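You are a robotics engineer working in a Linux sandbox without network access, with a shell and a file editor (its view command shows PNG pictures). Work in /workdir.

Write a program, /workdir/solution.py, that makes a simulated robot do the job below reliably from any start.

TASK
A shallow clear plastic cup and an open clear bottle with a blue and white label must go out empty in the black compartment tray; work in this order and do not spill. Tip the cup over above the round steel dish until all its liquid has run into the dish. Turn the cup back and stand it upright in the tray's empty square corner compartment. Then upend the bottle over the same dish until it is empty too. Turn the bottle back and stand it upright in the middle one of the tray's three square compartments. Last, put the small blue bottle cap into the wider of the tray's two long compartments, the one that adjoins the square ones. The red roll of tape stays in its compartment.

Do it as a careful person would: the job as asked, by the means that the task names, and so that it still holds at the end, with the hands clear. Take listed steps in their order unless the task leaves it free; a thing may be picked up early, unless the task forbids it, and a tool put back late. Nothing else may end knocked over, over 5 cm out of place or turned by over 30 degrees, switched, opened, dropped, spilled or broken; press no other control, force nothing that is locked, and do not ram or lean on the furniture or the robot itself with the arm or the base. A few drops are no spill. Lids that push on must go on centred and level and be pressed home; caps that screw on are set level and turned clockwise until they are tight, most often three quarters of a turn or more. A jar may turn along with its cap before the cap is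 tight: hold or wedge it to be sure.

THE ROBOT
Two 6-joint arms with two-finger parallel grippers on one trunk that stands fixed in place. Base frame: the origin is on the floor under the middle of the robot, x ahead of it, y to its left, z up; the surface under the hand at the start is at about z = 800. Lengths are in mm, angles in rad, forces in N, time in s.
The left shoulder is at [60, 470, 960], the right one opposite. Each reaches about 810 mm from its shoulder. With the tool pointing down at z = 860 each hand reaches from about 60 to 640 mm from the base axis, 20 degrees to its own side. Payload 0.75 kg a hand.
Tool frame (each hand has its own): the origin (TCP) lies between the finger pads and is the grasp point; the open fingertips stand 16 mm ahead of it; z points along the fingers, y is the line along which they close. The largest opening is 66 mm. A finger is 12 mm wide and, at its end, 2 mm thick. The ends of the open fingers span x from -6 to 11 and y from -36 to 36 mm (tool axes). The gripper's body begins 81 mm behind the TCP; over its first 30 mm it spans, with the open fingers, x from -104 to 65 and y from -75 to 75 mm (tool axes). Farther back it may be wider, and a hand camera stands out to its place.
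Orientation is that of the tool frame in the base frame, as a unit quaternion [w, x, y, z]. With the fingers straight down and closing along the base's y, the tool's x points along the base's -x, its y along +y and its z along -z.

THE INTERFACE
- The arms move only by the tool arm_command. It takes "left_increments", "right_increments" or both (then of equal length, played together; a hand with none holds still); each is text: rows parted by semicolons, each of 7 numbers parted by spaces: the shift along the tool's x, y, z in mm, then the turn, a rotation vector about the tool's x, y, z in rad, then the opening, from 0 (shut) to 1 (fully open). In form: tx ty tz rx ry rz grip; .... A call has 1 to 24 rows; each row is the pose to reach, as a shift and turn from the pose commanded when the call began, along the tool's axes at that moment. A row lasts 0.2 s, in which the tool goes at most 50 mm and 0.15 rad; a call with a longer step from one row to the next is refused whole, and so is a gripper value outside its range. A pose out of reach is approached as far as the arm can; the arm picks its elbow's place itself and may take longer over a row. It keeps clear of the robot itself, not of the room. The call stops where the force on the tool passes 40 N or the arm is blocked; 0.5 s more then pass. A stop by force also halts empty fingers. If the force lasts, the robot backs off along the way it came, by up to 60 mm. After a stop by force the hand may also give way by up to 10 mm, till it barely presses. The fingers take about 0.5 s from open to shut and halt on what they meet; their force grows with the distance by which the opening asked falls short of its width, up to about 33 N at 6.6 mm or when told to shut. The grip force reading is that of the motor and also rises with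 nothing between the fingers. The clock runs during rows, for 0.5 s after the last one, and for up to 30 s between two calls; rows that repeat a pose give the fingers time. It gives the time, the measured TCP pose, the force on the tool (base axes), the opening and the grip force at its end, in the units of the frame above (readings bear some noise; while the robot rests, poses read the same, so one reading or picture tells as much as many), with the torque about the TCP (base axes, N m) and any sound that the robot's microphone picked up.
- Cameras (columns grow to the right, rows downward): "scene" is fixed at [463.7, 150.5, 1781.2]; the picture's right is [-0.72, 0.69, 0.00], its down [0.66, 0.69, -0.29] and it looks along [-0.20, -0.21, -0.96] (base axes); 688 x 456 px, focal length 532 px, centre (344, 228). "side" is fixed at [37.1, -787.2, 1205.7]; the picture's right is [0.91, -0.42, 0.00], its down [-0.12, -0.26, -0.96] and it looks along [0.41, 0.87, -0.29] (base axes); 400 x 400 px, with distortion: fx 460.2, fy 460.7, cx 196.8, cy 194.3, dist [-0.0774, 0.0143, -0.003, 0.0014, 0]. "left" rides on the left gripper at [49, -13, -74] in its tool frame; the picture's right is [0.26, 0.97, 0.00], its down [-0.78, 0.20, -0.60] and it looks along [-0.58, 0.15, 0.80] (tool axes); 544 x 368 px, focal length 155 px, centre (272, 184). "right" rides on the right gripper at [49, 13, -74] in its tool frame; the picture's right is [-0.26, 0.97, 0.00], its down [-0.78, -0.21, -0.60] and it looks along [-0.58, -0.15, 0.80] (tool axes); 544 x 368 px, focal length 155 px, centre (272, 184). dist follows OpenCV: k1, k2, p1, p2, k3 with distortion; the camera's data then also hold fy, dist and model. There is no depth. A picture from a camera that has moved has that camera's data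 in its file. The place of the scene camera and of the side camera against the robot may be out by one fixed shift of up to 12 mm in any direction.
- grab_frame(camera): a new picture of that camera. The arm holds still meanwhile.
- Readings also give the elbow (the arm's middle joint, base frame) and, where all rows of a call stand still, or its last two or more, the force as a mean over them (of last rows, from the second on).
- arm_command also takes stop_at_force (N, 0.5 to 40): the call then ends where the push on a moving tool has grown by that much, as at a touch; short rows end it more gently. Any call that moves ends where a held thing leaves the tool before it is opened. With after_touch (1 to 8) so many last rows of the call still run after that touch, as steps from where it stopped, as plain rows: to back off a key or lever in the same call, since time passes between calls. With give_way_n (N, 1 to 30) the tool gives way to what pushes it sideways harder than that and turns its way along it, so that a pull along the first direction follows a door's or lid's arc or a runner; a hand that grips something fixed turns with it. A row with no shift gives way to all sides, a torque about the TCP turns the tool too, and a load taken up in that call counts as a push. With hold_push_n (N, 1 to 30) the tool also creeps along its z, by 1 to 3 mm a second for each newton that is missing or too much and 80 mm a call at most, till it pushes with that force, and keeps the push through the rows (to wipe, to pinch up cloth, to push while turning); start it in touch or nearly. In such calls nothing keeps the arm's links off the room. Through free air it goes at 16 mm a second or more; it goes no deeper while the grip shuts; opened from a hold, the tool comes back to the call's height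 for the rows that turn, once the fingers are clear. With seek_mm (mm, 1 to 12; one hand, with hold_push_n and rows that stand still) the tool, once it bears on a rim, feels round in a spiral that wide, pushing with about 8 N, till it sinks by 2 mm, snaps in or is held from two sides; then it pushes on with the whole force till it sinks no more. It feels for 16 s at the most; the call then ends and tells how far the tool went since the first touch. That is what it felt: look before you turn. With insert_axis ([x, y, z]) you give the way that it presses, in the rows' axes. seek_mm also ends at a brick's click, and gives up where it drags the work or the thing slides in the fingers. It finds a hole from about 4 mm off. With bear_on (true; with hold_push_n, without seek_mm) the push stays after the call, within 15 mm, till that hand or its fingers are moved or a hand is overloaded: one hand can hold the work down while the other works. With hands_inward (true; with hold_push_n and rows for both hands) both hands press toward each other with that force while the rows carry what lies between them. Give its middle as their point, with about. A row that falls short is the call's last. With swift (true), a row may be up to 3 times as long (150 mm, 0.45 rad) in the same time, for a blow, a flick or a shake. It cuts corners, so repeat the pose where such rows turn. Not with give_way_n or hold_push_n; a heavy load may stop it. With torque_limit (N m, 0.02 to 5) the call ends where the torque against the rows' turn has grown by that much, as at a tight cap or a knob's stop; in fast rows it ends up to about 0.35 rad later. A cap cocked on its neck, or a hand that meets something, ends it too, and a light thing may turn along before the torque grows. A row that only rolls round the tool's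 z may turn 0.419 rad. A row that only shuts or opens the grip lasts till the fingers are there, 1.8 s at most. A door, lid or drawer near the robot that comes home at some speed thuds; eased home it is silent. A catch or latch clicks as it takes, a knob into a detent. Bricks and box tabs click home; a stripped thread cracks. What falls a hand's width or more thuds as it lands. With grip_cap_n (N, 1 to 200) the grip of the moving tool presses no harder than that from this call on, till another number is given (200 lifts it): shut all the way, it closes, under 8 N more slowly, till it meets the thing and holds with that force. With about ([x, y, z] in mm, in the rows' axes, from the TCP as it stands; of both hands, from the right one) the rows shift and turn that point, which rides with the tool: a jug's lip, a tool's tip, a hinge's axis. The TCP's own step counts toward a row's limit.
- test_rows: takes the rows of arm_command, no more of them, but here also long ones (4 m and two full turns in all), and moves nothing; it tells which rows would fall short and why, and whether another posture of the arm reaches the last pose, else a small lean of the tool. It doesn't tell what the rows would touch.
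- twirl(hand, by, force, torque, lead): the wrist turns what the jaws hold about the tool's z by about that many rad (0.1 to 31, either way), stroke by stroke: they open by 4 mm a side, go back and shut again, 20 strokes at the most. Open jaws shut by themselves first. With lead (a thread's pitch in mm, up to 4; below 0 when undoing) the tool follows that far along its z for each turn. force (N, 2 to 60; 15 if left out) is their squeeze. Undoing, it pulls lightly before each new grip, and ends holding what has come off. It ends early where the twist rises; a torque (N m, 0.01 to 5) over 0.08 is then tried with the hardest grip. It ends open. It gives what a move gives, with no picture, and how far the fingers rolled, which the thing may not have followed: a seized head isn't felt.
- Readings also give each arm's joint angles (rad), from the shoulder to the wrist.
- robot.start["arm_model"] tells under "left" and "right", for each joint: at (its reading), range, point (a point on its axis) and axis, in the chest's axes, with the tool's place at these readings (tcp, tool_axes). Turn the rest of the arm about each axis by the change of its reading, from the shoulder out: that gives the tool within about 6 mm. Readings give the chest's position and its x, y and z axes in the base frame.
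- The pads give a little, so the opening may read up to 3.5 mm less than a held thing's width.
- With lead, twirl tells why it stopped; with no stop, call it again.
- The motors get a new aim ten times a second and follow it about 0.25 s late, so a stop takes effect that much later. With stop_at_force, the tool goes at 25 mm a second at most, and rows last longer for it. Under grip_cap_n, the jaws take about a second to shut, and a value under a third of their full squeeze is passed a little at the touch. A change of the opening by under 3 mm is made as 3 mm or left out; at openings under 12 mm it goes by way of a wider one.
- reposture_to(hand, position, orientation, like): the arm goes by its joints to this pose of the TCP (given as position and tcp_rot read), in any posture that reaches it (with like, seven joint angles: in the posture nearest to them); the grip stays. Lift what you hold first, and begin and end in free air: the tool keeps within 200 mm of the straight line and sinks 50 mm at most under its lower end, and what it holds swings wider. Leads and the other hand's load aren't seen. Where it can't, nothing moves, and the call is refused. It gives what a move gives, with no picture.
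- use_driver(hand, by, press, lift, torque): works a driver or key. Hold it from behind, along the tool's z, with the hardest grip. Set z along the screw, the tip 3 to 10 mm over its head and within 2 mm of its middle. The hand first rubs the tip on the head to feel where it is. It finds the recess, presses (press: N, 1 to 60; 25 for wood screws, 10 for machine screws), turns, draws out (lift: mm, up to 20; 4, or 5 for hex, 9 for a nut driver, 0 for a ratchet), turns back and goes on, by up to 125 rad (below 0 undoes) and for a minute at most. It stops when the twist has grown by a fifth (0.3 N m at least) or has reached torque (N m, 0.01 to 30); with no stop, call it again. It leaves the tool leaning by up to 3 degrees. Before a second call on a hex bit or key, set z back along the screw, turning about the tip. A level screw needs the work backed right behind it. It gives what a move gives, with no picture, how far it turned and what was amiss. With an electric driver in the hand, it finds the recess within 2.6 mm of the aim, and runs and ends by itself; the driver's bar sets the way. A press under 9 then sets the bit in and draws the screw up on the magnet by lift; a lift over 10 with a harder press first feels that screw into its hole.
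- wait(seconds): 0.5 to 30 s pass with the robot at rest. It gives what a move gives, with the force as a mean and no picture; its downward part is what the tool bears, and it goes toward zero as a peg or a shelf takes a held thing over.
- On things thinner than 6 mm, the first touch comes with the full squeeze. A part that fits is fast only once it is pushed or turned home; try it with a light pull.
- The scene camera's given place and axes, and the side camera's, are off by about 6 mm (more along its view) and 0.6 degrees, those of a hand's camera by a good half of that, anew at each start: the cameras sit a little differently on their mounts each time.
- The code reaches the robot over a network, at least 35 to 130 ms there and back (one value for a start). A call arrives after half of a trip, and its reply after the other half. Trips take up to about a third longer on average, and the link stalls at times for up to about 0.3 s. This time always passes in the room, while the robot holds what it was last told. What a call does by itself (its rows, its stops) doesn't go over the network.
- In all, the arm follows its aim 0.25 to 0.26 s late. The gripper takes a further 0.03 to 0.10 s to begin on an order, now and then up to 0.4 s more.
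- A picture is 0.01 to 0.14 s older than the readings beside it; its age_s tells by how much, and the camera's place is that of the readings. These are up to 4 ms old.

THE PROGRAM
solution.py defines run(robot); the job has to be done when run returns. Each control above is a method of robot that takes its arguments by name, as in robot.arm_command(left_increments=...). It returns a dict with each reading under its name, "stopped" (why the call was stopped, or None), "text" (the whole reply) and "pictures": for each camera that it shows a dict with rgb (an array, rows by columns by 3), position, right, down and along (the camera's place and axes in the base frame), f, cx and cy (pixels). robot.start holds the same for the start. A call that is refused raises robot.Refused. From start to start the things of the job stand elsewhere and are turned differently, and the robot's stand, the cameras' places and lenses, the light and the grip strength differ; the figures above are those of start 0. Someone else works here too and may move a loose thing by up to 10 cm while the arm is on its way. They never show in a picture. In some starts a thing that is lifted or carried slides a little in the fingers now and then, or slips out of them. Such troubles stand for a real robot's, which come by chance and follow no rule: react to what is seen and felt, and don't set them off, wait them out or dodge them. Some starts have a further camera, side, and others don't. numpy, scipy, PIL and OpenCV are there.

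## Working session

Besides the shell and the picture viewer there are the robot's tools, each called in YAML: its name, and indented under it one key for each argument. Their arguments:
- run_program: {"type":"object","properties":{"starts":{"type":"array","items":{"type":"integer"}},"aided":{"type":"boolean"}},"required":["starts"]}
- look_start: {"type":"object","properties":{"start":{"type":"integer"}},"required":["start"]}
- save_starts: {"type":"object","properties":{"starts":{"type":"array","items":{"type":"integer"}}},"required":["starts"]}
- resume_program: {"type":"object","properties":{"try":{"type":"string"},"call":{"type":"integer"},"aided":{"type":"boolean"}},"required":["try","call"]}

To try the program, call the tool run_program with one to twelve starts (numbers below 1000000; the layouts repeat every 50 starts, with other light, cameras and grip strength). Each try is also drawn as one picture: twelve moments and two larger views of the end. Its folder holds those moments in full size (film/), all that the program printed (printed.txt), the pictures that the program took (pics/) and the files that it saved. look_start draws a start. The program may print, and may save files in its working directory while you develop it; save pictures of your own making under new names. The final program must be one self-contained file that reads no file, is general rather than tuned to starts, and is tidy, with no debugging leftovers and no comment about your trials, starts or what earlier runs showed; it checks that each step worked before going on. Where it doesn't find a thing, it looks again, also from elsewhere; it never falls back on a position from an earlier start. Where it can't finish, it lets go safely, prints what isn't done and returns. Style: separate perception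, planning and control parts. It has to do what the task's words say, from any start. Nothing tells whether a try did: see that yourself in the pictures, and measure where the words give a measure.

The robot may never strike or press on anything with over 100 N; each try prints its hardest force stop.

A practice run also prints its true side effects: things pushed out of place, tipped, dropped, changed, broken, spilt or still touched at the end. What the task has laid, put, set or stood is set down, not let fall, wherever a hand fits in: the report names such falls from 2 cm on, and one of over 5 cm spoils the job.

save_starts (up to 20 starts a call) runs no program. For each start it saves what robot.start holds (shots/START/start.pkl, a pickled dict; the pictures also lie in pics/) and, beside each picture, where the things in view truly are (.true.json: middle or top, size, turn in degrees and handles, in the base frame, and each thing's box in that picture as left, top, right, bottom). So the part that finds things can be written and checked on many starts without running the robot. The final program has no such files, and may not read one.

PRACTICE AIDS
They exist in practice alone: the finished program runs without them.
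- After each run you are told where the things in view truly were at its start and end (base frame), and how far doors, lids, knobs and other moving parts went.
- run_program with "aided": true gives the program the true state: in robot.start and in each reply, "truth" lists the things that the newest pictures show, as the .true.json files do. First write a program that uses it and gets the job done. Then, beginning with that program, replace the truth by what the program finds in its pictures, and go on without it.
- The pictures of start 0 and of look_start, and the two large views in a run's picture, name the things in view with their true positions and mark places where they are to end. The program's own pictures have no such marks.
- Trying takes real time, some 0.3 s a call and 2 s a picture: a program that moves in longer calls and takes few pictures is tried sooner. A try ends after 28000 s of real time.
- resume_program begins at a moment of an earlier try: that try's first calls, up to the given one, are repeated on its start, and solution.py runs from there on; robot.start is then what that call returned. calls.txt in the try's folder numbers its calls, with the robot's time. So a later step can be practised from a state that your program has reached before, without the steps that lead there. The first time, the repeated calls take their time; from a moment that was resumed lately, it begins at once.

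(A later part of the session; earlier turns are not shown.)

```bash
cd /workdir/dev; export OMP_NUM_THREADS=1 OPENBLAS_NUM_THREADS=1; python lg.py 051_start313 0 140 | cut -c1-260
```

```text
3 scene  tray 1.00/62 cup 0.74/65 bottle 0.79/68 cap 1.00/24 dish 0.78/58 
4 ## search tray scene 0.97 [ 353.84 -238.52]
5 ## retry tray 0 1.0
6 ## search cup scene 0.7 [306.8 234. ]
7 ## retry cup 0 0.72
8 ## search bottle scene 0.69 [299.6  50. ]
9 ## retry bottle 0 0.79
10 ## search cap scene 0.99 [4.596e+02 4.000e-01]
11 ## retry cap 0 1.0
12 ## search dish scene 0.75 [330.8 -57.2]
13 ## retry dish 0 0.78
14 ## errand cup left 52.64
15 left  cap 1.00/31 0.83
17   t44 l [0.3 0.4 2.1] [ 0  3  3  2 -6  4] F19 g65.9
18 scene  tray 1.00/62 cup 0.73/15 bottle 0.79/68 cap 1.00/24 dish 0.80/59 
19 ## retry cup 0.47 0.73
20 ## loosened cup 0.47 0.73
21 left  0.61
22 ## retry cup 0.39 0.46
23 ## amiss tray 0.25/4 cup 0.39/70 dish 0.25/4
25   t53 l [-0.1 -0.4  1.9] [ 0  5 -1 -2  0 -4] F21 g32.0
26   t54 l [-0.4 -0.2 -0.7] [ 0  0 -3 -1  4 -3] F9 g32.0
27 left  tray 1.00/6 cup 0.76/66 dish 0.80/5 0.64
28 ## retry cup 0.21 0.73
29 ## amiss bottle 0.25/4
30   t59 l [ 0.7 -0.7 -0.8] [ 0 -4  4  0  1 -1] F7 g32.0
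31 left  tray 1.00/5 cup 0.91/57 dish 0.80/5 0.78
32 ## amiss bottle 0.12/16
33   t63 l [-1.3  1.6  0.4] [ 2  4 -8 -1  0 -1] F18 g32.0
34   t64 l [-0.7  1.2 -0.2] [ 2  2 -6 -1  2  2] F16 g32.0
36 ## gripped cup 3.4
37 left  tray 1.00/6 cup 0.98/46 dish 0.80/5 
38 ## amiss bottle 0.14/22
39   t69 l [-0.   0.6 -2.1] [ 2  0 -7 -1 10 10] F9 g3.4
40 left  tray 1.00/6 cup 0.91/47 dish 1.00/5 
41 ## amiss bottle 0.07/41
45   t93 l [ 0.  -0.   1.6] [ 0  3  1 -1 -2  0] F7 g3.4
46 scene  tray 1.00/62 bottle 0.59/68 cap 1.00/24 dish 0.92/39 
47 ## retry cup 0.39 0.43
48 ## amiss cup 0.39/46
49 left  cup 0.96/46 
50 ## retry dish 0.16 0.32
51 ## amiss dish 0.16/19 bottle 0.38/40
52 ## pour cup 2.89 115.09
53   t100 l [-1.5 -1.7 -0.4] [-4 -3  4  0  0 -4] F4 g3.4
55   t108 l [0.7 0.4 0.8] [ 1 -2  4  3 -5 -2] F6 g3.4
57 left  cup 0.80/46 
58 ## amiss tray 0.17/6 cap 0.17/6 dish 0.14/28
59 ## tilt 114.88
61   t123 l [ 1.  -0.8  3. ] [ 2  3  6 -1 -1  5] F14 g3.4
62 left  cup 0.89/45 bottle 0.20/41 
63 ## amiss dish 0.10/20
65   t132 l [-1.9  1.1 -1.9] [ -3   4 -13   5   8  -5] F8 g3.4
66 scene  tray 0.98/54 bottle 0.69/68 cap 1.00/24 dish 0.50/32 
67 ## retry cup 0.21 0.29
68 ## retry dish 0.19 0.5
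69 ## loosened dish 0.19 0.5
70 ## amiss cup 0.21/38
71 left  cup 0.93/45 
72 ## retry tray 0.27 0.54
73 ## amiss tray 0.27/11 dish 0.12/24
74 ## goal cup [-38.5   74.5   13.24]
75   t140 l [ 1.1 -1.1  1.7] [ 2 -1  6 -4  1  6] F24 g3.4
76   t142 l [-0.8 -1.7  2.1] [-3  0  5  8 -1 -6] F19 g3.4
77   t143 l [-0.8 -0.3  0.7] [-1  0  3  0 -6 -2] F9 g3.4
78 scene  tray 0.98/54 bottle 0.69/68 cap 0.96/24 
79 ## retry cup 0.3 0.27
80 ## retry dish 0.21 0.39
81 ## amiss cup 0.30/37 dish 0.21/28
82 left  cup 0.96/45 
83 ## retry tray 0.33 0.29
84 ## amiss tray 0.33/6 dish 0.04/24
85 ## TROUBLE the dish has been moved
87 scene  tray 0.96/54 bottle 0.75/68 cap 0.96/24 
88 ## retry cup 0.32 0.29
89 ## retry dish 0.29 0.39
90 ## search dish scene 0.39 [562.  346.8]
91 ## retry dish 0.29 0.29
92 ## amiss cup 0.32/38 dish 0.29/28
93   t156 l [-0.3 -0.5  1.3] [ 0  1  2 -4 -1  9] F10 g3.4
95   t165 l [ 3.   1.4 -4.5] [  5 -15   6  -6  -4  10] F18 g3.4
96 scene  tray 1.00/62 cup 0.77/62 bottle 0.76/68 cap 0.83/24 dish 0.71/52 
97 ## retry dish 0.21 0.71
98 ## loosened dish 0.21 0.71
100   t176 l [-0.4  0.3 -0.8] [  1  -3   7  -6 -12   4] F24 g3.4
101 scene  tray 0.98/53 bottle 0.75/68 cap 0.88/24 
102 ## retry cup 0.27 0.27
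103 ## amiss cup 0.27/37 dish 0.38/24
104 left  cup 0.93/45 
105 ## retry tray 0.45 0.4
106 ## amiss tray 0.45/11 cap 0.50/2 dish 0.13/23
107 ## goal cup [-38.5  74.5  11.7]
108   t181 l [-0.2  0.6  0.7] [ 1  2 -1 -4 -3  1] F5 g3.4
109 scene  tray 0.96/54 bottle 0.78/68 cap 0.96/24 
110 ## retry cup 0.27 0.27
111 ## amiss cup 0.27/37 dish 0.30/23
112 left  cup 0.93/46 
113 ## retry tray 0.14 0.55
114 ## amiss tray 0.14/7 dish 0.09/22
115   t186 l [ 2.2 -4.4 17.9] [ 1 23  2  0 15 -6] F20 g3.4
116   t188 l [ 2.5 -4.9 18.3] [ 1 21  7 -1 12  1] F24 g3.4
117   t190 l [ 1.8 -5.9 17.3] [-1 17 11  3 12 -8] F13 g3.4
118   t191 l [ 1.5 -5.7 17.3] [-1 19  7  0 15 -4] F16 g3.4
119 left  cup 0.91/46 
120 ## retry tray 0.33 0.33
121 ## amiss tray 0.33/15 dish 0.10/20
122 scene  tray 0.96/54 bottle 0.75/68 cap 0.92/24 
123 ## retry cup 0.29 0.38
124 ## amiss cup 0.29/34 dish 0.30/23
125   t197 l [ 3.2 -7.7 29.5] [ 1 33 15 -9  8 -4] F28 g3.4
126   t199 l [ 2.9 -9.2 29. ] [ 0 29 19 -5 12 -5] F19 g3.4
127   t200 l [ 3.2 -8.7 28.8] [  0  29  19  -1  10 -10] F31 g3.4
128   t202 l [ 2.6 -8.6 29.2] [ 0 31 17 -6 10 -2] F23 g3.4
129 left  cup 0.89/44 
130 ## amiss tray 0.31/13 dish 0.06/18
131 ## release cup [  2.81 -10.89  30.79] 3.64
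132 ## TROUBLE the cup has caught on something
134 scene  tray 0.96/53 bottle 0.81/68 cap 0.92/24 
135 ## retry tray 0.53 0.96
136 ## loosened tray 0.53 0.96
137 ## retry cup 0.21 0.26
138 ## retry dish 0.4 0.44
139 ## search dish scene 0.37 [554.8 347.6]
140 ## retry dish 0.4 0.4
```

```bash
cd /workdir/src; cat p1_kin.py p2_shapes.py
```

```text
"""Empty a cup and a bottle into the steel dish, stand both in the parts tray, and add the cap.

Parts: geometry and kinematics, perception, planning, control, the job.
Lengths are in mm, angles in rad. Poses are 4 x 4 matrices; most functions also take stacks of them.
"""
import contextlib
import copy
import itertools
from collections import namedtuple

import cv2
import numpy as np
from scipy.spatial.transform import Rotation

# ======================================================================================
# Geometry and kinematics
# ======================================================================================

X, Y, Z = np.eye(3)


class Trouble(Exception):
    """A step didn't work, or can't be planned."""


def unit(v):
    return v / np.maximum(np.linalg.norm(v, axis=-1, keepdims=True), 1e-9)


def turn(vector):
    """Rotation matrices of rotation vectors."""
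    v = np.asarray(vector, float)
    angle = np.linalg.norm(v, axis=-1)[..., None, None]
    x, y, z = np.moveaxis(unit(v), -1, 0)
    cross = np.stack([0 * x, -z, y, z, 0 * x, -x, -y, x, 0 * x], -1).reshape(v.shape[:-1] + (3, 3))
    return np.eye(3) + np.sin(angle) * cross + (1 - np.cos(angle)) * cross @ cross


def about(axis, angle):
    return turn(np.asarray(angle, float)[..., None] * axis)


def turn_vector(rotation):
    return Rotation.from_matrix(rotation).as_rotvec()


def pose(position=(0, 0, 0), rotation=np.eye(3)):
    position = np.asarray(position, float)
    result = np.zeros(np.broadcast_shapes(position.shape[:-1], rotation.shape[:-2]) + (4, 4))
    result[..., :3, :3], result[..., :3, 3], result[..., 3, 3] = rotation, position, 1
    return result


def inverse(frame):
    rotation = np.swapaxes(frame[..., :3, :3], -1, -2)
    return pose(-(rotation @ frame[..., :3, 3:])[..., 0], rotation)


def nudge(six):
    """The pose of a shift and a rotation vector."""
    return pose(six[..., :3], turn(six[..., 3:]))


def apply(frame, points):
    """Points (n x 3) of a frame in its parent's axes."""
    return points @ np.swapaxes(frame[..., :3, :3], -1, -2) + frame[..., None, :3, 3]


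def shifted(frame, shift):
    return pose(frame[..., :3, 3] + shift, frame[..., :3, :3])


def blend(a, b, shares):
    """Poses on the straight way from a to b."""
    shares = np.asarray(shares, float)[:, None]
    swing = turn_vector(b[:3, :3] @ a[:3, :3].T)
    return pose(a[:3, 3] + shares * (b[:3, 3] - a[:3, 3]), turn(shares * swing) @ a[:3, :3])


def apart(a, b):
    """Distance and angle between poses."""
    trace = np.sum(a[..., :3, :3] * b[..., :3, :3], axis=(-1, -2))
    return (np.linalg.norm(a[..., :3, 3] - b[..., :3, 3], axis=-1),
            np.arccos(np.clip((trace - 1) / 2, -1, 1)))


def flat(angle):
    """Level unit vectors at these headings."""
    angle = np.asarray(angle, float)
    return np.stack([np.cos(angle), np.sin(angle), 0 * angle], -1)


def tilt(frame):
    return np.arccos(np.clip(frame[..., 2, 2], -1, 1))


HANDS = ("left", "right")
SHOULDER = {"left": np.array([60.0, 470, 960]), "right": np.array([60.0, -470, 960])}
MIRROR = {"left": -1, "right": 1}
UPPER_ARM, FOREARM, WRIST_TO_TCP = np.array([60.0, 0, 300]), 300.0, 199.7
LEVEL_TOOL = np.array([[0.0, 0, 1], [0, 1, 0], [-1, 0, 0]])
FULL_GAP = 66.0
BENCH_Z = 800.0
# The elbow stays bent: on a stretched arm the joints' friction reads as a force that stops the move.
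JOINT_LOW = np.array([-0.9, -1.6, 0.8, -2.9, -1.72, -2.92])
JOINT_HIGH = np.array([1.9, 1.15, 2.85, 2.9, 2.08, 2.92])


def other_hand(hand):
    return HANDS[1 - HANDS.index(hand)]


def tool_axes(heading, pitch, roll=0.0):
    """Tool orientation: fingers along the heading, dipped by pitch; with no roll the camera is underneath."""
    return about(Z, heading) @ about(Y, pitch) @ about(X, roll) @ LEVEL_TOOL


def heading_to(hand, point):
    way = np.asarray(point)[..., :2] - SHOULDER[hand][:2]
    return np.arctan2(way[..., 1], way[..., 0])


def arm_frames(hand, joints):
    """Frames of the upper arm, the forearm and the tool."""
    q, side = np.moveaxis(np.asarray(joints, float), -1, 0), MIRROR[hand]
    upper = about(Z, side * q[0]) @ about(Y, q[1])
    fore = upper @ about(Y, q[2] - np.pi / 2)
    wrist = fore @ about(X, side * q[3]) @ about(Y, q[4]) @ about(X, side * q[5])
    elbow = SHOULDER[hand] + upper @ UPPER_ARM
    tcp = elbow + FOREARM * fore[..., 0] + WRIST_TO_TCP * wrist[..., 0]
    return pose(SHOULDER[hand], upper), pose(elbow, fore), pose(tcp, wrist @ LEVEL_TOOL)


def forward(hand, joints):
    return arm_frames(hand, joints)[2]


def solve(hand, tool, near=np.zeros(6)):
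    """Joint angles of tool poses, with the wrist posture nearest to `near`; NaN out of reach."""
    side, upper, offset = MIRROR[hand], np.linalg.norm(UPPER_ARM), np.arctan2(UPPER_ARM[0], UPPER_ARM[2])
    way = tool[..., :3, 3] - WRIST_TO_TCP * tool[..., :3, 2] - SHOULDER[hand]
    heading, out = np.arctan2(way[..., 1], way[..., 0]), np.hypot(way[..., 0], way[..., 1])
    cosine = (out ** 2 + way[..., 2] ** 2 - upper ** 2 - FOREARM ** 2) / (2 * upper * FOREARM)
    bend = np.arccos(np.where(np.abs(cosine) <= 1, cosine, np.nan))
    lean = np.arctan2(out, way[..., 2]) - np.arctan2(FOREARM * np.sin(bend), upper + FOREARM * np.cos(bend))
    fore = about(Z, heading) @ about(Y, lean + bend - np.pi / 2)
    m = np.swapaxes(fore, -1, -2) @ tool[..., :3, :3] @ LEVEL_TOOL.T
    postures = [np.stack([side * heading, lean - offset, bend + offset,
                          side * np.arctan2(flip * m[..., 1, 0], -flip * m[..., 2, 0]),
                          flip * np.arccos(np.clip(m[..., 0, 0], -1, 1)),
                          side * np.arctan2(flip * m[..., 0, 1], flip * m[..., 0, 2])], -1) for flip in (1, -1)]
    first, second = (np.abs(q - near)[..., 3] + np.abs(q - near)[..., 4] for q in postures)
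    return np.where((first <= second)[..., None], *postures)


def reach(hand, tool, joints):
    """Joint angles for a tool pose near that of `joints`. Where the wrist is straight, the heading gives way."""
    weights, seed = np.array([1, 1, 1, 150, 150, 40]), joints
    for _ in range(6):
        frames = forward(hand, joints + np.r_[np.zeros((1, 6)), 1e-4 * np.eye(6)])
        misses = weights * np.c_[tool[:3, 3] - frames[:, :3, 3],
                                 turn_vector(tool[:3, :3] @ np.swapaxes(frames[:, :3, :3], 1, 2))]
        slopes = (misses[0] - misses[1:]) / 1e-4
        joints = joints + np.linalg.solve(slopes @ slopes.T + 25 * np.eye(6), slopes @ misses[0] + 25 * (seed - joints))
    return joints


def straight_path(hand, joints, tool):
    """Joint angles along the straight way of the tool to a pose."""
    begin, path = forward(hand, joints), [joints]
    distance, angle = apart(begin, tool)
    for step in blend(begin, tool, np.linspace(0, 1, 2 + int(distance / 15 + angle / 0.15))[1:]):
        path.append(reach(hand, step, path[-1]))


def in_range(joints, slack=0.0):
    return np.all((joints >= JOINT_LOW - slack) & (joints <= JOINT_HIGH + slack), axis=-1)


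def joint_loads(hand, joints):
    """Torques (N m) that the arm's own weight puts on its joints."""
    def heights(q):
        upper, fore, tool = arm_frames(hand, q)
        return (0.8 * apply(upper, 0.7 * UPPER_ARM[None]) + 0.73 * apply(fore, 0.6 * FOREARM * X[None])
                + 0.72 * apply(tool, np.array([[-15.0, 0, -110]])))[..., 0, 2]
    return -9.81e-3 * (heights(joints + 1e-4 * np.eye(6)) - heights(joints)) / 1e-4


def balls_along(start, end, radius, count):
    return np.c_[np.linspace(start, end, count), np.broadcast_to(radius, count)]


# The robot's shape as balls (x, y, z, radius) in the frames of its links.
UPPER_ARM_BALLS = np.r_[balls_along((0, 0, 0), (0, 0, 290), 42, 7), [[60, 0, 300, 50]]]
FOREARM_BALLS = balls_along((40, 0, 0), (300, 0, 0), 38, 8)
GRIPPER_BALLS = np.concatenate([
    balls_along((0, 0, -190), (0, 0, -125), 42, 3),
    *(balls_along((x, -58, -93), (x, 58, -93), 19, 6) for x in (-18, 10)),
    balls_along((-45, 0, -110), (-60, 0, -115), 20, 2),
    *(balls_along((x, -9, z), (x, 9, z), 19, 2) for x, z in ((-76, -108), (-94, -121))),
    [[53, 13, -79, 15], [53, -13, -79, 15], [36, 0, -88, 15]]])
FINGER_BALLS = np.array([[4, 1, 12, 5], [2, 4, 2, 7], [0, 8, -10, 10], [-1, 12, -25, 14],
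                         [-2, 17, -43, 19], [-4, 18, -63, 21]], float)


def finger_points(gap):
    """Points along the edges of the fingers' ends."""
    tip = np.array([[x, y, 17.0] for x in (-3, 9.5) for y in (0, 3)])
    root = np.array([[x, y, -25.0] for x in (-17, 18) for y in (0, 29)])
    points = np.linspace(tip, root, 22).reshape(-1, 3) + gap / 2 * Y
    return np.r_[points, points * [1, -1, 1]]


def moved_balls(frame, balls):
    centres = apply(frame, balls[:, :3])
    return np.concatenate([centres, np.broadcast_to(balls[:, 3:], centres.shape[:-1] + (1,))], -1)


def finger_balls(gap):
    return np.concatenate([(FINGER_BALLS + [0, gap / 2, 0, 0]) * [1, side, 1, 1] for side in (1, -1)])


def arm_balls(hand, joints):
    """Balls of the arm and the gripper's body, without the fingers."""
    links = zip(arm_frames(hand, joints), (UPPER_ARM_BALLS, FOREARM_BALLS, GRIPPER_BALLS))
    return np.concatenate([moved_balls(frame, balls) for frame, balls in links], -2)


# ======================================================================================
# Perception: the things' shapes and the edges that they show
# ======================================================================================

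# Each thing's frame lies in the middle of its foot, z up. Profiles are (radius, height) pairs.
CUP = np.array([[30.5, 0], [36.5, 26], [40.2, 31.8]])
CUP_POOL = np.array([31.4, 9.5])
BOTTLE = np.array([[27.3, 3], [27.3, 97], [11.3, 129], [10.5, 148]])
BOTTLE_RING = np.array([12.4, 131])
BOTTLE_BAND = np.array([77.6, 89])
BOTTLE_POOL = np.array([26.8, 14])
DISH = np.array([[37.5, 0], [44.8, 33.3]])
DISH_FLOOR = np.array([33.8, 6])
CAP = np.array([[13.8, 0.5], [13.2, 14.5]])
TAPE = np.array([[31.6, 0], [31.6, 19.5]])
TAPE_HOLE = np.array([20.0])
# The tray's y runs along its long side, its x from the square compartments to the long ones.
TRAY = np.array([84.6, 119.8, 16.6])          # half width, half length, corner radius
TRAY_WALL = np.array([[0.0, 32], [11, 0]])    # (inset, height)
TRAY_FLOOR, TRAY_TOP, SQUARES_X, SQUARE_PITCH = 4.0, 32.6, -38.0, 74.0
# The compartments' openings (least and most x and y): three square ones, the wide and the narrow long one.
OPENINGS = np.array([[[-80, -115], [-1, -38]], [[-80, -35.5], [-1, 35.5]], [[-80, 38], [-1, 115]],
                     [[1, -115], [41, 115]], [[43.5, -115], [80, 115]]])
# Corners of a finger's outline in the tool frame, y from its pad: outer edge, tip, tip, inner edge.
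FINGER = np.array([[17.2, 20.2, -25], [8.65, 0.65, 17.9], [-1.0, 0.2, 16.4], [-22.5, 6.0, -45]])
# Corners of its root, y from its outer edge.
FINGER_ROOT = np.array([[21, 14, -30], [21, 20, -50], [-20, 20, -72], [-25, -20, -72]])

LIGHT, BLUE, RED = range(3)
# A cue says how an edge looks: in which channel its inside differs from its outside, and by about how much.
# A ridge is a thin line. An edge with a ground counts only where its outside's brightness lies in that range.
Cue = namedtuple("Cue", "channel contrast ridge ground", defaults=(False, None))
DARK, STEEL, CLEAR, SHEEN, BRIGHT = (Cue(LIGHT, contrast) for contrast in (-0.3, -0.12, -0.06, 0.12, 0.45))
CAP_BLUE, BAND_BLUE, RING_BLUE = Cue(BLUE, 0.2), Cue(BLUE, 0.07), Cue(BLUE, 0.1, ridge=True)
TAPE_RED, CUP_TINT, LIQUID = Cue(RED, 0.2), Cue(BLUE, -0.025), Cue(RED, -0.035)
DARK_ON_LIT = DARK._replace(ground=(0.62, 9))
CAP_FOOT, CAP_BRIM = DARK._replace(ground=(0.4, 9)), Cue(BLUE, 0.12, ground=(0, 0.33))
# How the same edges look against other backgrounds than the bench.
ELSEWHERE = {CUP_TINT: SHEEN, CLEAR: SHEEN, STEEL: BRIGHT, CAP_BLUE: DARK, DARK: CAP_BLUE, CAP_FOOT: CAP_BLUE,
             RING_BLUE: DARK._replace(ridge=True)}

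# Points of an edge, with the way along it and the way out of the thing.
Edge = namedtuple("Edge", "points along outward cue")


def part(edge, keep):
    return Edge(edge.points[keep], edge.along[keep], edge.outward[keep], edge.cue)


def ring(radius, height, cue, count=24):
    outward = flat((np.arange(count) + 0.5) * 2 * np.pi / count)
    return Edge(radius * outward + height * Z, np.cross(Z, outward), outward, cue)


def silhouette(levels, eye):
    """Of the level outlines of a convex thing, the parts that lie outermost as seen from the eye."""
    ways = np.array([level.points for level in levels]) - eye
    out, down = np.sum(ways * levels[0].outward, -1), -ways[..., 2]
    outermost = np.arctan2(out, np.where(down[:, :1].sum() > 0, down, -down)).argmax(0)
    return [part(level, outermost == k) for k, level in enumerate(levels)]


def flanks(low, high, eye, cue, count):
    """The two side lines of a cone's silhouette."""
    slope, distance = (high[0] - low[0]) / (high[1] - low[1]), np.hypot(eye[0], eye[1])
    cosine = (low[0] + slope * (eye[2] - low[1])) / max(distance, 1e-6)
    edges = []
    for side in (1, -1) if abs(cosine) < 0.9 else ():
        outward = flat(np.arctan2(eye[1], eye[0]) + side * np.arccos(cosine))
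        ends = [r * outward + z * Z for r, z in (low, high)]
        points = np.linspace(*ends, count + 2)[1:-1]
        edges.append(Edge(points, 0 * points + unit(ends[1] - ends[0]), 0 * points + outward, cue))
    return edges


def tray_edges(eye):
    half_x, half_y, radius = TRAY
    corners = np.array([[1, 1, 0], [-1, 1, 0], [-1, -1, 0], [1, -1, 0]]) * [half_x - radius, half_y - radius, 0]
    centres, headings = [], []
    for k, count in enumerate((11, 16, 11, 16)):
        centres += [corners[k]] * 2 + list(np.linspace(corners[k], corners[(k + 1) % 4], count))
        headings += [k + 1 / 3, k + 2 / 3] + [k + 1] * count
    outward = flat(np.array(headings) * np.pi / 2)
    cue = DARK if np.linalg.norm(eye) > 600 else DARK_ON_LIT
    return silhouette([Edge(np.array(centres) + (radius - inset) * outward + z * Z, np.cross(Z, outward),
                            outward, cue) for inset, z in TRAY_WALL], eye)


def crossing(points, eye, height):
    """Where the lines of sight to these points pass this height."""
    shares = (height - points[:, 2:]) / np.maximum(eye[2] - points[:, 2:], 1e-3)
    return (points + shares * (eye - points))[:, :2]


def compartment(points, margin=0.0):
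    """Which compartment lies under each point (tray frame); -1 for a wall, -2 beside the tray."""
    places = points[..., None, :2]
    within = np.all((places > OPENINGS[:, 0] + margin) & (places < OPENINGS[:, 1] - margin), -1)
    return np.where(within.any(-1), within.argmax(-1), np.where(np.all(np.abs(points[..., :2]) < TRAY[:2], -1), -1, -2))


def behind_walls(points, eye):
    """Which points (tray frame) the tray's walls hide."""
    return (points[:, 2] < TRAY_TOP - 1) & (compartment(points) != compartment(crossing(points, eye, TRAY_TOP)))


def behind_round(profile, points, eye):
    """Which points a round thing hides (all in its frame)."""
    rays, lengths = unit(points - eye), np.linalg.norm(points - eye, axis=1, keepdims=True)
    depths = (rays @ (profile[[0, -1], 1].mean() * Z - eye))[:, None] + np.linspace(-60, 60, 49)
    x, y, z = np.moveaxis(eye + rays[:, None] * depths[..., None], -1, 0)
    inside = np.hypot(x, y) < np.interp(z, profile[:, 1], profile[:, 0], left=0, right=0)
    return np.any(inside & (depths > 0) & (depths < lengths), 1)


def tape_edges(eye):
    hole = ring(TAPE_HOLE[0], TAPE[1, 1], TAPE_RED, 12)
    edges = [silhouette([ring(*level, TAPE_RED, 16) for level in TAPE], eye)[1], hole._replace(outward=-hole.outward)]
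    return [part(edge, np.abs(crossing(edge.points, eye, 30)).max(1) < 35) for edge in edges]


def dish_edges(eye):
    rim, floor = ring(*DISH[1], STEEL, 32), ring(*DISH_FLOOR, SHEEN, 24)
    rim = silhouette([ring(*DISH[0], STEEL, 32), rim], eye)[1]
    floor = part(floor, np.linalg.norm(crossing(floor.points, eye, DISH[1, 1]), axis=1) < DISH[1, 0] - 4)
    return [rim, floor, *flanks(*DISH, eye, STEEL, 4)]


def cap_edges(eye):
    foot, top = silhouette([ring(*CAP[0], CAP_FOOT, 24), ring(*CAP[1], CAP_BLUE, 24)], eye)
    brim = Edge(foot.outward * CAP[1, 0] + CAP[1, 1] * Z, foot.along, foot.outward, CAP_BRIM)
    return [foot, top, brim] if eye[2] > CAP[1, 1] + 20 else [foot, top]


def cup_edges(eye):
    foot, rim = (ring(*level, CUP_TINT, 48) for level in CUP[::2])
    outline = silhouette([foot, rim], eye)
    return [outline[0], rim if eye[2] > CUP[2, 1] + 25 else outline[1], *flanks(CUP[0], CUP[1], eye, CUP_TINT, 4)]


def pool_edges(radius):
    return lambda eye: [ring(radius[0], 0, LIQUID, 24)] if eye[2] > 0.3 * np.hypot(eye[0], eye[1]) else []


def bottle_edges(eye):
    low, high = (ring(BOTTLE[0, 0], z, BAND_BLUE, 12) for z in BOTTLE_BAND)
    shoulder = silhouette([ring(*level, CLEAR, 16) for level in BOTTLE[:3]], eye)[1]
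    edges = [ring(*BOTTLE_RING, RING_BLUE, 32), *flanks(BOTTLE[0], BOTTLE[1], eye, CLEAR, 14)]
    if eye[2] > BOTTLE[-1, 1]:
        edges.append(shoulder)
    if abs(eye[2] - BOTTLE_BAND[0]) < 2 * np.hypot(eye[0], eye[1]):
        edges += [low._replace(outward=0 * low.points - Z), high._replace(outward=0 * low.points + Z)]
    return edges


def finger_corners(gap):
    return [(FINGER + gap / 2 * Y) * [1, side, 1] for side in (1, -1)]


def finger_edges(gap):
    edges = []
    for side, corners in zip((1, -1), finger_corners(gap)):
        for k, shares, outward in ((0, np.linspace(0.45, 0.95, 7), X), (1, np.array([0.35, 0.65]), -side * Y),
                                   (2, np.linspace(0.06, 0.85, 9), -side * Y)):
            points = corners[k] + shares[:, None] * (corners[k + 1] - corners[k])
            edges.append(Edge(points, 0 * points + unit(corners[k + 1] - corners[k]), 0 * points + outward, DARK))
    return edges


EDGES = {"tray": tray_edges, "tape": tape_edges, "dish": dish_edges, "cap": cap_edges, "cup": cup_edges,
         "bottle": bottle_edges, "cup pool": pool_edges(CUP_POOL), "bottle pool": pool_edges(BOTTLE_POOL)}
POOLS = {"cup": CUP_POOL, "bottle": BOTTLE_POOL}
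PART_OF = {"tape": "tray", "cup pool": "cup", "bottle pool": "bottle"}

# The profiles of the things that hide or blur what lies behind them. The black tray shows well through the cup.
SCREENS = {"dish": np.array([[39, 0], [46.5, 33], [46, 37]]), "bottle": BOTTLE[:3] + [1, 0], "cup": CUP + [1, 0]}
SHOWS_THROUGH = {("tray", "cup"), ("tape", "cup")}
# Colours that a thing has to show: (radius, height) of a ring on or round it, channel, least and most value.
TONES = {"cap": [((10, 15), BLUE, 0.15, 1.5), ((7, 15), RED, -1, -0.08),
                 ((20, 10), BLUE, -0.3, 0.1), ((27, 10), BLUE, -0.3, 0.1)],
         "dish": [((38, 26), LIGHT, 0.25, 1.0), ((38, 26), RED, -0.08, 0.08), ((38, 26), BLUE, -0.08, 0.1),
                  ((15, 26), LIGHT, 0.3, 2.5)]}
```

```bash
cd /workdir/src; cat p3_percept.py p4_find.py
```

```text
# ======================================================================================
# Perception: pictures, and the estimate of where everything truly is
# ======================================================================================

def camera_pose(data):
    left, _, right = np.linalg.svd(np.c_[data["right"], data["down"], data["along"]])
    return pose(data["position"], left @ right)


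class Picture:
    """A picture, split into brightness, blueness and redness relative to the bench's white."""

    def __init__(self, camera, data):
        self.camera, self.focal = camera, data["f"]
        self.centre = np.array([data["cx"], data["cy"]]) - 0.5
        rgb = data["rgb"].astype(np.float32)
        grey = rgb.mean(2)
        pale = (grey >= np.percentile(grey, 70)) & (np.ptp(rgb, axis=2) < 0.3 * grey + 10)
        r, g, b = np.moveaxis(rgb / np.maximum(np.median(rgb[pale], 0) if pale.any() else 200, 60), 2, 0)
        self.channels = np.float32([(r + g + b) / 3, b - (r + g) / 2, r - (g + b) / 2])
        self.size = np.array(grey.shape[::-1])
        self.blurred = {}

    def pixels(self, points):
        """Pixels of points in the camera's frame."""
        return points[..., :2] / np.maximum(points[..., 2:], 1.0) * self.focal + self.centre

    def holds(self, pixels, margin=4):
        return np.all((pixels > margin) & (pixels < self.size - 1 - margin), -1)

    def sample(self, channel, pixels, blur):
        if (channel, blur) not in self.blurred:
            self.blurred[channel, blur] = cv2.GaussianBlur(self.channels[channel], (0, 0), blur)
        places = np.clip(pixels, -10, 5000).astype(np.float32).reshape(-1, 2)
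        padded = np.r_[places, np.zeros((-len(places) % 1024, 2), np.float32)].reshape(-1, 1024, 2)
        values = cv2.remap(self.blurred[channel, blur], padded, None, cv2.INTER_LINEAR,
                           borderMode=cv2.BORDER_REPLICATE)
        return values.ravel()[:len(places)].reshape(pixels.shape[:-1])

    def strength(self, cue, pixels, normals, scale, blur=0.7):
        """How well edges show at these pixels; about 1 where they do. `scale` is in pixels a mm."""
        reach = np.maximum(1.8 + blur, 3.0 * scale)[..., None] if cue.ridge else 0.5 + blur
        inner, outer = (self.sample(cue.channel, pixels + side * reach * normals, blur) for side in (-1, 1))
        if cue.ridge:
            middle = self.sample(cue.channel, pixels, blur)
            return np.minimum((middle - inner) / cue.contrast, (middle - outer) / cue.contrast)
        return self.may_show(cue, pixels, normals, blur) * (inner - outer) / cue.contrast

    def may_show(self, cue, pixels, normals, blur=0.7):
        if cue.ground:
            ground = self.sample(LIGHT, pixels + (1.5 + 3 * blur) * normals, blur)
            return (ground > cue.ground[0]) & (ground < cue.ground[1])
        return np.ones(pixels.shape[:-1], bool)

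    def any_strength(self, cue, *where):
        """The same against whatever background."""
        return np.max([self.strength(look, *where) for look in {cue, ELSEWHERE.get(cue, cue)}], 0)

    def trace(self, edge, frame):
        """Pixels, outward normals and scales of an edge whose thing has this pose in the camera's frame."""
        points = apply(frame, edge.points)
        pixels = self.pixels(points)
        along = unit(self.pixels(apply(frame, edge.points + 0.2 * edge.along)) - pixels)
        normals = along[..., ::-1] * [1, -1]
        outward = np.sum((self.pixels(apply(frame, edge.points + 0.2 * edge.outward)) - pixels) * normals, -1)
        scales = self.focal / np.maximum(points[..., 2], 1.0)
        return pixels, normals * np.sign(outward)[..., None], scales


class Estimate:
    """A Kalman estimate of small corrections, six to a frame, in a tree of frames.

    The frames are the hands (whose corrections are joint offsets), the cameras and the things.
    """

    OFFSET_SPREAD = np.radians([0.5, 0.5, 0.5, 1.5, 1.5, 3.5])
    PLAY_SPREAD = np.array([1.5, 1.5, 1.5, 3, 3, 3]) * 1e-3

    def __init__(self, start):
        self.slots, self.parents, self.bases = {}, {}, {}
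        self.mean, self.covariance = np.zeros(0), np.zeros((0, 0))
        self.joints, self.gaps, self.last_joints = {}, {}, {}
        self.note(start)
        self.attach("bench", None, pose(BENCH_Z * Z), [0, 0, 1.5, 0, 0, 0])
        self.attach("scene camera", None, camera_pose(start["pictures"]["scene"]), [8, 8, 9] + [0.007] * 3)
        for hand in HANDS:
            self.reset(hand, self.OFFSET_SPREAD)
            self.reset(hand + " play", self.PLAY_SPREAD)
            self.last_joints[hand] = self.joints[hand]
            mount = inverse(forward(hand, self.joints[hand])) @ camera_pose(start["pictures"][hand])
            self.attach(hand + " camera", hand, mount, [3, 3, 3] + [0.005] * 3)

    def note(self, readings):
        for hand in HANDS:
            self.joints[hand] = np.delete(np.array(readings[hand + "_joint angles"], float), 2)
            self.gaps[hand] = max(readings[hand + "_finger_gap"], 0.0)

    def reset(self, name, spread):
        if name not in self.slots:
            self.slots[name] = len(self.mean) + np.arange(6)
            self.mean, self.covariance = np.pad(self.mean, (0, 6)), np.pad(self.covariance, (0, 6))
        slot = self.slots[name]
        self.mean[slot], self.covariance[slot], self.covariance[:, slot] = 0, 0, 0
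        self.loosen(name, spread)

    def loosen(self, name, spread):
        self.covariance[self.slots[name], self.slots[name]] += np.square(spread) + 1e-12

    def attach(self, name, parent, base, spread):
        """From now on the frame rides on this parent, at about this pose in the parent's frame."""
        self.parents[name], self.bases[name] = parent, base
        self.reset(name, spread)

    def stands(self, name):
        return self.parents.get(name) in ("bench", "tray")

    def is_held(self, name):
        return self.parents.get(name) == "grip"

    def held_by(self, hand):
        held = [name for name, parent in self.parents.items() if parent == "grip"]
        return held[0] if held and self.parents["grip"] == hand else None

    def forget(self, name):
        self.parents.pop(name, None)
        self.bases.pop(name, None)

    def adopt(self, match):
        self.mean, self.covariance = match.mean, match.covariance

    def age_play(self):
        """The share of the hands' errors that isn't constant fades as the arms move."""
        for hand in HANDS:
            keep = 0.97 * np.exp(-np.abs(self.joints[hand] - self.last_joints[hand]).sum())
            slot = self.slots[hand + " play"]
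            self.mean[slot] *= keep
            self.covariance[slot] *= keep
            self.covariance[:, slot] *= keep
            self.loosen(hand + " play", self.PLAY_SPREAD * np.sqrt(1 - keep ** 2))
            self.last_joints[hand] = self.joints[hand]

    def offsets(self, hand, means=None):
        means = self.mean if means is None else means
        return means[..., self.slots[hand]] + means[..., self.slots[hand + " play"]]

    def true_joints(self, hand):
        return self.joints[hand] + self.offsets(hand)

    def frame(self, name, means=None):
        """The pose of a frame in the base frame; one for each of the given means."""
        means = self.mean if means is None else means
        if name is None:
            return np.eye(4)
        if name in HANDS:
            return forward(name, self.joints[name] + self.offsets(name, means))
        return self.frame(self.parents[name], means) @ self.bases[name] @ nudge(means[..., self.slots[name]])

    def relative(self, name, other):
        """The pose of one frame in another."""
        return inverse(self.frame(other)) @ self.frame(name)

    def snapshot(self):
        return copy.deepcopy(vars(self))

    def restore(self, snapshot):
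        vars(self).update(snapshot)


Track = namedtuple("Track", "name edge")
Match = namedtuple("Match", "mean covariance score shares counts")


class Matcher:
    """Fits the edges that the estimate expects in a picture to those that it shows."""

    def __init__(self, estimate, picture, names):
        self.estimate, self.picture, self.camera = estimate, picture, picture.camera + " camera"
        self.hidden = self.finger_mask()
        self.tracks = [Track(name, edge) for name in names for edge in self.visible_edges(name)]

    def finger_mask(self):
        mask = np.zeros(self.picture.size[::-1], np.uint8)
        hand = self.picture.camera
        if hand in HANDS:
            view = self.estimate.relative(hand, self.camera)
            for side, corners in zip((1, -1), finger_corners(self.estimate.gaps[hand])):
                root = corners[0] * Y + FINGER_ROOT * [1, side, 1]
                outline = self.picture.pixels(apply(view, np.r_[corners, root]))
                cv2.fillConvexPoly(mask, cv2.convexHull(np.int32(np.clip(outline, -3000, 3000))), 1)
        return cv2.dilate(mask, np.ones((9, 9), np.uint8)) > 0

    def behind_arms(self, points):
        """Which of these points (base frame) the arms hide."""
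        estimate, eye = self.estimate, self.estimate.frame(self.camera)[:3, 3]
        balls = np.concatenate([np.r_[arm_balls(hand, estimate.true_joints(hand)),
                                      moved_balls(estimate.frame(hand), finger_balls(estimate.gaps[hand]))]
                                for hand in HANDS if hand != self.picture.camera])
        centres, lengths = balls[:, :3] - eye, np.linalg.norm(points - eye, axis=1, keepdims=True)
        depths = unit(points - eye) @ centres.T
        through = np.sum(centres ** 2, 1) - depths ** 2 < (balls[:, 3] + 2) ** 2
        return np.any(through & (depths > 0) & (depths < lengths), 1)

    def behind_things(self, name, points):
        """Which of these points (base frame) of one thing the others hide."""
        estimate, hidden = self.estimate, np.zeros(len(points), bool)
        for other in {"tray", *SCREENS} & set(estimate.bases) - {name, PART_OF.get(name)}:
            local, eye = apply(inverse(estimate.frame(other)), points), estimate.relative(self.camera, other)[:3, 3]
            if other == "tray":
                hidden |= behind_walls(local, eye)
            elif (name, other) not in SHOWS_THROUGH:
                hidden |= behind_round(SCREENS[other], local, eye)
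        return hidden

    def unhidden(self, name, points):
        """Which of these points (base frame) the camera can see."""
        local = apply(inverse(self.estimate.frame(self.camera)), points)
        pixels = self.picture.pixels(local)
        seen = self.picture.holds(pixels) & (local[..., 2] > 15)
        if name == self.picture.camera:
            return seen
        column, row = np.clip(pixels, 0, self.picture.size - 1).astype(int).T
        return seen & ~(self.hidden[row, column] | self.behind_arms(points) | self.behind_things(name, points))

    def visible_edges(self, name):
        frame = self.estimate.frame(name)
        eye = self.estimate.relative(self.camera, name)[:3, 3]
        if name not in HANDS and np.linalg.norm(eye) > 900 and self.picture.camera in HANDS:
            return []
        edges = finger_edges(self.estimate.gaps[name]) if name in HANDS else EDGES[name](eye)
        if not edges:
            return []
        seen = self.unhidden(name, apply(frame, np.concatenate([edge.points for edge in edges])))
        keeps = np.split(seen, np.cumsum([len(edge.points) for edge in edges])[:-1])
        return [part(edge, keep) for edge, keep in zip(edges, keeps) if keep.any()]

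    def views(self, means):
        """Each tracked thing's pose in the camera's frame."""
        camera = inverse(self.estimate.frame(self.camera, means))
        return {name: camera @ self.estimate.frame(name, means) for name in {track.name for track in self.tracks}}

    def scores(self, means, blur):
        """How much of the expected edges shows under each of these means."""
        views, total = self.views(means), 0
        for name, edge in self.tracks:
            pixels, normals, scales = self.picture.trace(edge, views[name])
            total = total + np.clip(self.picture.any_strength(edge.cue, pixels, normals, scales, blur), 0, 1).sum(-1)
        return total

    def search(self, edge, pixels, normals, scales, windows):
        """For each point, how far along its normal the edge shows best, and whether it does show."""
        limit = np.ceil(windows.max()) + 1
        steps = np.arange(-limit, limit + 0.25, 0.5)
        places = (pixels[:, None, None] + normals[:, None, None] * steps[:, None, None]
                  + (normals[:, ::-1] * [1, -1])[:, None, None] * np.array([-1.2, 0, 1.2])[:, None])
        strength = self.picture.any_strength(edge.cue, places, normals[:, None, None], scales[:, None, None]).mean(-1)
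        before, here, after = strength[:, :-2], strength[:, 1:-1], strength[:, 2:]
        near = steps[1:-1] / windows[:, None]
        merit = np.where((here >= before) & (here > after) & (here > 0.35) & (np.abs(near) <= 1),
                         np.tanh(here / 1.5) * np.exp(-0.5 * near ** 2), 0)
        rows, best = np.arange(len(pixels)), merit.argmax(1)
        before, here, after = before[rows, best], here[rows, best], after[rows, best]
        fine = 0.25 * (before - after) / np.minimum(before - 2 * here + after, -1e-6)
        return steps[1:-1][best] + np.clip(fine, -0.5, 0.5), merit[rows, best] > 0

    def refine(self, mean, windows):
        """An iterated, robust Kalman update that begins at this mean and narrows its search."""
        prior, root = self.estimate.mean, np.linalg.cholesky(self.estimate.covariance)
        names = np.concatenate([[name] * len(edge.points) for name, edge in self.tracks])
        state = np.linalg.solve(root, mean - prior)
        for window in windows:
            views = self.views(prior + root @ state + np.r_[np.zeros((1, len(prior))), 1e-3 * root.T])
            slopes, misses, found, noise, due = [], [], [], [], []
            for name, edge in self.tracks:
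                pixels, normals, scales = self.picture.trace(edge, views[name][0])
                moved = self.picture.pixels(apply(views[name][1:], edge.points)) - pixels
                slopes.append(np.sum(moved * normals, -1).T / 1e-3)
                noise.append(np.hypot(0.5, 0.4 * scales))
                miss, shows = self.search(edge, pixels, normals, scales, np.maximum(window, 3 * noise[-1]))
                misses.append(miss)
                found.append(shows)
                due.append(self.picture.may_show(edge.cue, pixels, normals))
            slopes, misses, found, noise, due = map(np.concatenate, (slopes, misses, found, noise, due))
            aims, width = misses + slopes @ state, np.maximum(noise, window / 4)
            for _ in range(4):
                weights = found / (width ** 2 + (aims - slopes @ state) ** 2)
                information = np.eye(len(state)) + slopes.T @ (slopes * weights[:, None])
                state = np.linalg.solve(information, slopes.T @ (weights * aims))
        fits = found & (np.abs(aims - slopes @ state) < 1.6 * noise)
        covariance = root @ np.linalg.solve(information, root.T)
        outcomes = {name: fits[(names == name) & (due | fits)] for name in set(names[due | fits])}
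        return Match(prior + root @ state, (covariance + covariance.T) / 2, fits.sum() - 1.3 * state @ state,
                     {name: hits.mean() for name, hits in outcomes.items()},
                     {name: len(hits) for name, hits in outcomes.items()})

    def guesses(self, draws, root):
        """Means worth refining: the best of the draws, each improved by narrower draws around it."""
        guesses = self.estimate.mean + 1.2 * draws @ root.T
        best = guesses[np.argsort(-self.scores(guesses, 3.0))[:6]]
        near = best[:, None] + 0.3 * draws[:200] @ root.T
        scores = self.scores(near.reshape(-1, len(root)), 2.0).reshape(len(best), -1)
        return list(near[np.arange(len(best)), scores.argmax(1)])

    def match(self):
        """The best fit, from the estimate itself and, if that is in doubt by some pixels, from guesses around it."""
        if not self.tracks:
            return Match(self.estimate.mean, self.estimate.covariance, 0, {}, {})
        root = np.linalg.cholesky(self.estimate.covariance)
        draws = np.random.default_rng(0).normal(size=(1500, len(root)))
        views = self.views(self.estimate.mean + draws[:50] @ root.T)
        doubt = max(self.picture.pixels(apply(views[name], edge.points)).std(0).mean() for name, edge in self.tracks)
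        starts = [self.estimate.mean] + (self.guesses(draws, root) if doubt > 2 else [])
        windows = (10, 7, 5, 3, 2, 2) if doubt > 2 else (4, 3, 2, 2)
        return max((self.refine(start, windows) for start in starts), key=lambda match: match.score)


# ======================================================================================
# Perception: finding things anywhere on the bench
# ======================================================================================

WORK_AREA = np.array([[170.0, -450], [690, 560]])
Sighting = namedtuple("Sighting", "frame quality")


def template(name, eye, full=False):
    """The edges of a thing that stands on the bench, with those of its liquid."""
    edges = EDGES[name](eye)
    if full:
        level = POOLS[name][1] * Z
        edges = edges + [edge._replace(points=edge.points + level) for edge in EDGES[name + " pool"](eye - level)]
    return [edge for edge in edges if len(edge.points)]


def template_scores(picture, edges, views, blur):
    """Mean strength of the edges at each of these poses in the camera's frame."""
    total, count = 0, 0
    for edge in edges:
        pixels, normals, scales = picture.trace(edge, views)
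        strengths = picture.strength(edge.cue, pixels, normals, scales, blur) * picture.holds(pixels)
        total = total + np.clip(strengths, -0.5, 1).sum(-1)
        count = count + picture.may_show(edge.cue, pixels, normals, blur).sum(-1)
    return total / np.maximum(count, 20)


def tone_scores(picture, name, views):
    """The share of the thing's telling colours that shows at each of these poses."""
    shares = np.ones(len(views))
    for level, channel, low, high in TONES.get(name, ()):
        values = picture.sample(channel, picture.pixels(apply(views, ring(*level, None).points)), 0.7)
        shares *= np.minimum(1.1 * np.mean((values > low) & (values < high), -1), 1) ** 2
    return shares


def square_grid(half, step):
    line = np.arange(-half + step / 2, half, step)
    return np.stack(np.meshgrid(line, line, [0]), -1).reshape(-1, 3)


def sightings(estimate, picture, name, full=False, height=0.0, count=4):
    """The places on the bench that look most like a round thing, the best first."""
    camera = estimate.relative(picture.camera + " camera", "bench")
    view, found = inverse(camera), []

    def best_near(centre, half, step, blur):
        places = centre + square_grid(half, step)
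        views = view @ pose(places)
        scores = template_scores(picture, template(name, camera[:3, 3] - centre, full), views, blur)
        scores *= tone_scores(picture, name, views)
        return Sighting(pose(places[scores.argmax()]), scores.max())

    for x, y in itertools.product(*(np.arange(low + 24, high + 24, 48) for low, high in WORK_AREA.T)):
        centre = apply(view, np.array([[x, y, height]]))[0]
        if centre[2] > 30 and picture.holds(picture.pixels(centre), -30):
            found.append(best_near(np.array([x, y, height]), 24, 4, 1.2))
    found.sort(key=lambda sighting: -sighting.quality)
    found = [best_near(sighting.frame[:3, 3], 4, 0.8, 0.7) for sighting in found[:count]]
    return sorted(found, key=lambda sighting: -sighting.quality)


def tray_sighting(estimate, picture):
    """The tray, found by swinging it round the roll of tape, and the end of it that holds the tape."""
    camera = estimate.relative(picture.camera + " camera", "bench")
    best, best_end = Sighting(None, -1), 0
    for tape, end in itertools.product(sightings(estimate, picture, "tape", height=TRAY_FLOOR, count=2), (-1, 1)):
        for heading in np.arange(0, 2 * np.pi, 0.2):
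            swings = pose(tape.frame[:3, 3] - TRAY_FLOOR * Z, about(Z, heading + np.linspace(0, 0.18, 10)))
            frames = swings @ pose([-SQUARES_X, -end * SQUARE_PITCH, 0])
            edges = template("tray", (inverse(frames[5]) @ camera)[:3, 3])
            scores = (template_scores(picture, edges, inverse(camera) @ frames, 1.5) + tape.quality) / 2
            if scores.max() > best.quality:
                best, best_end = Sighting(frames[scores.argmax()], scores.max()), end
    return best, best_end


def bare_spots(estimate, picture, radius=45):
    """Places (base frame) round which the picture shows nothing but the bench's pale top."""
    spots = np.array([[x, y, 0] for x, y in itertools.product(*(np.arange(*span, 20) for span in WORK_AREA.T))])
    disc = np.array([point for point in square_grid(radius, 4) if np.linalg.norm(point) < radius])
    pixels = picture.pixels(apply(estimate.relative("bench", picture.camera + " camera"), spots[:, None] + disc))
    light = picture.sample(LIGHT, pixels, 1.0)
    bare = picture.holds(pixels).all(1) & (light.min(1) > np.maximum(0.55, 0.7 * light.max(1)))
    return apply(estimate.frame("bench"), spots[bare])
```

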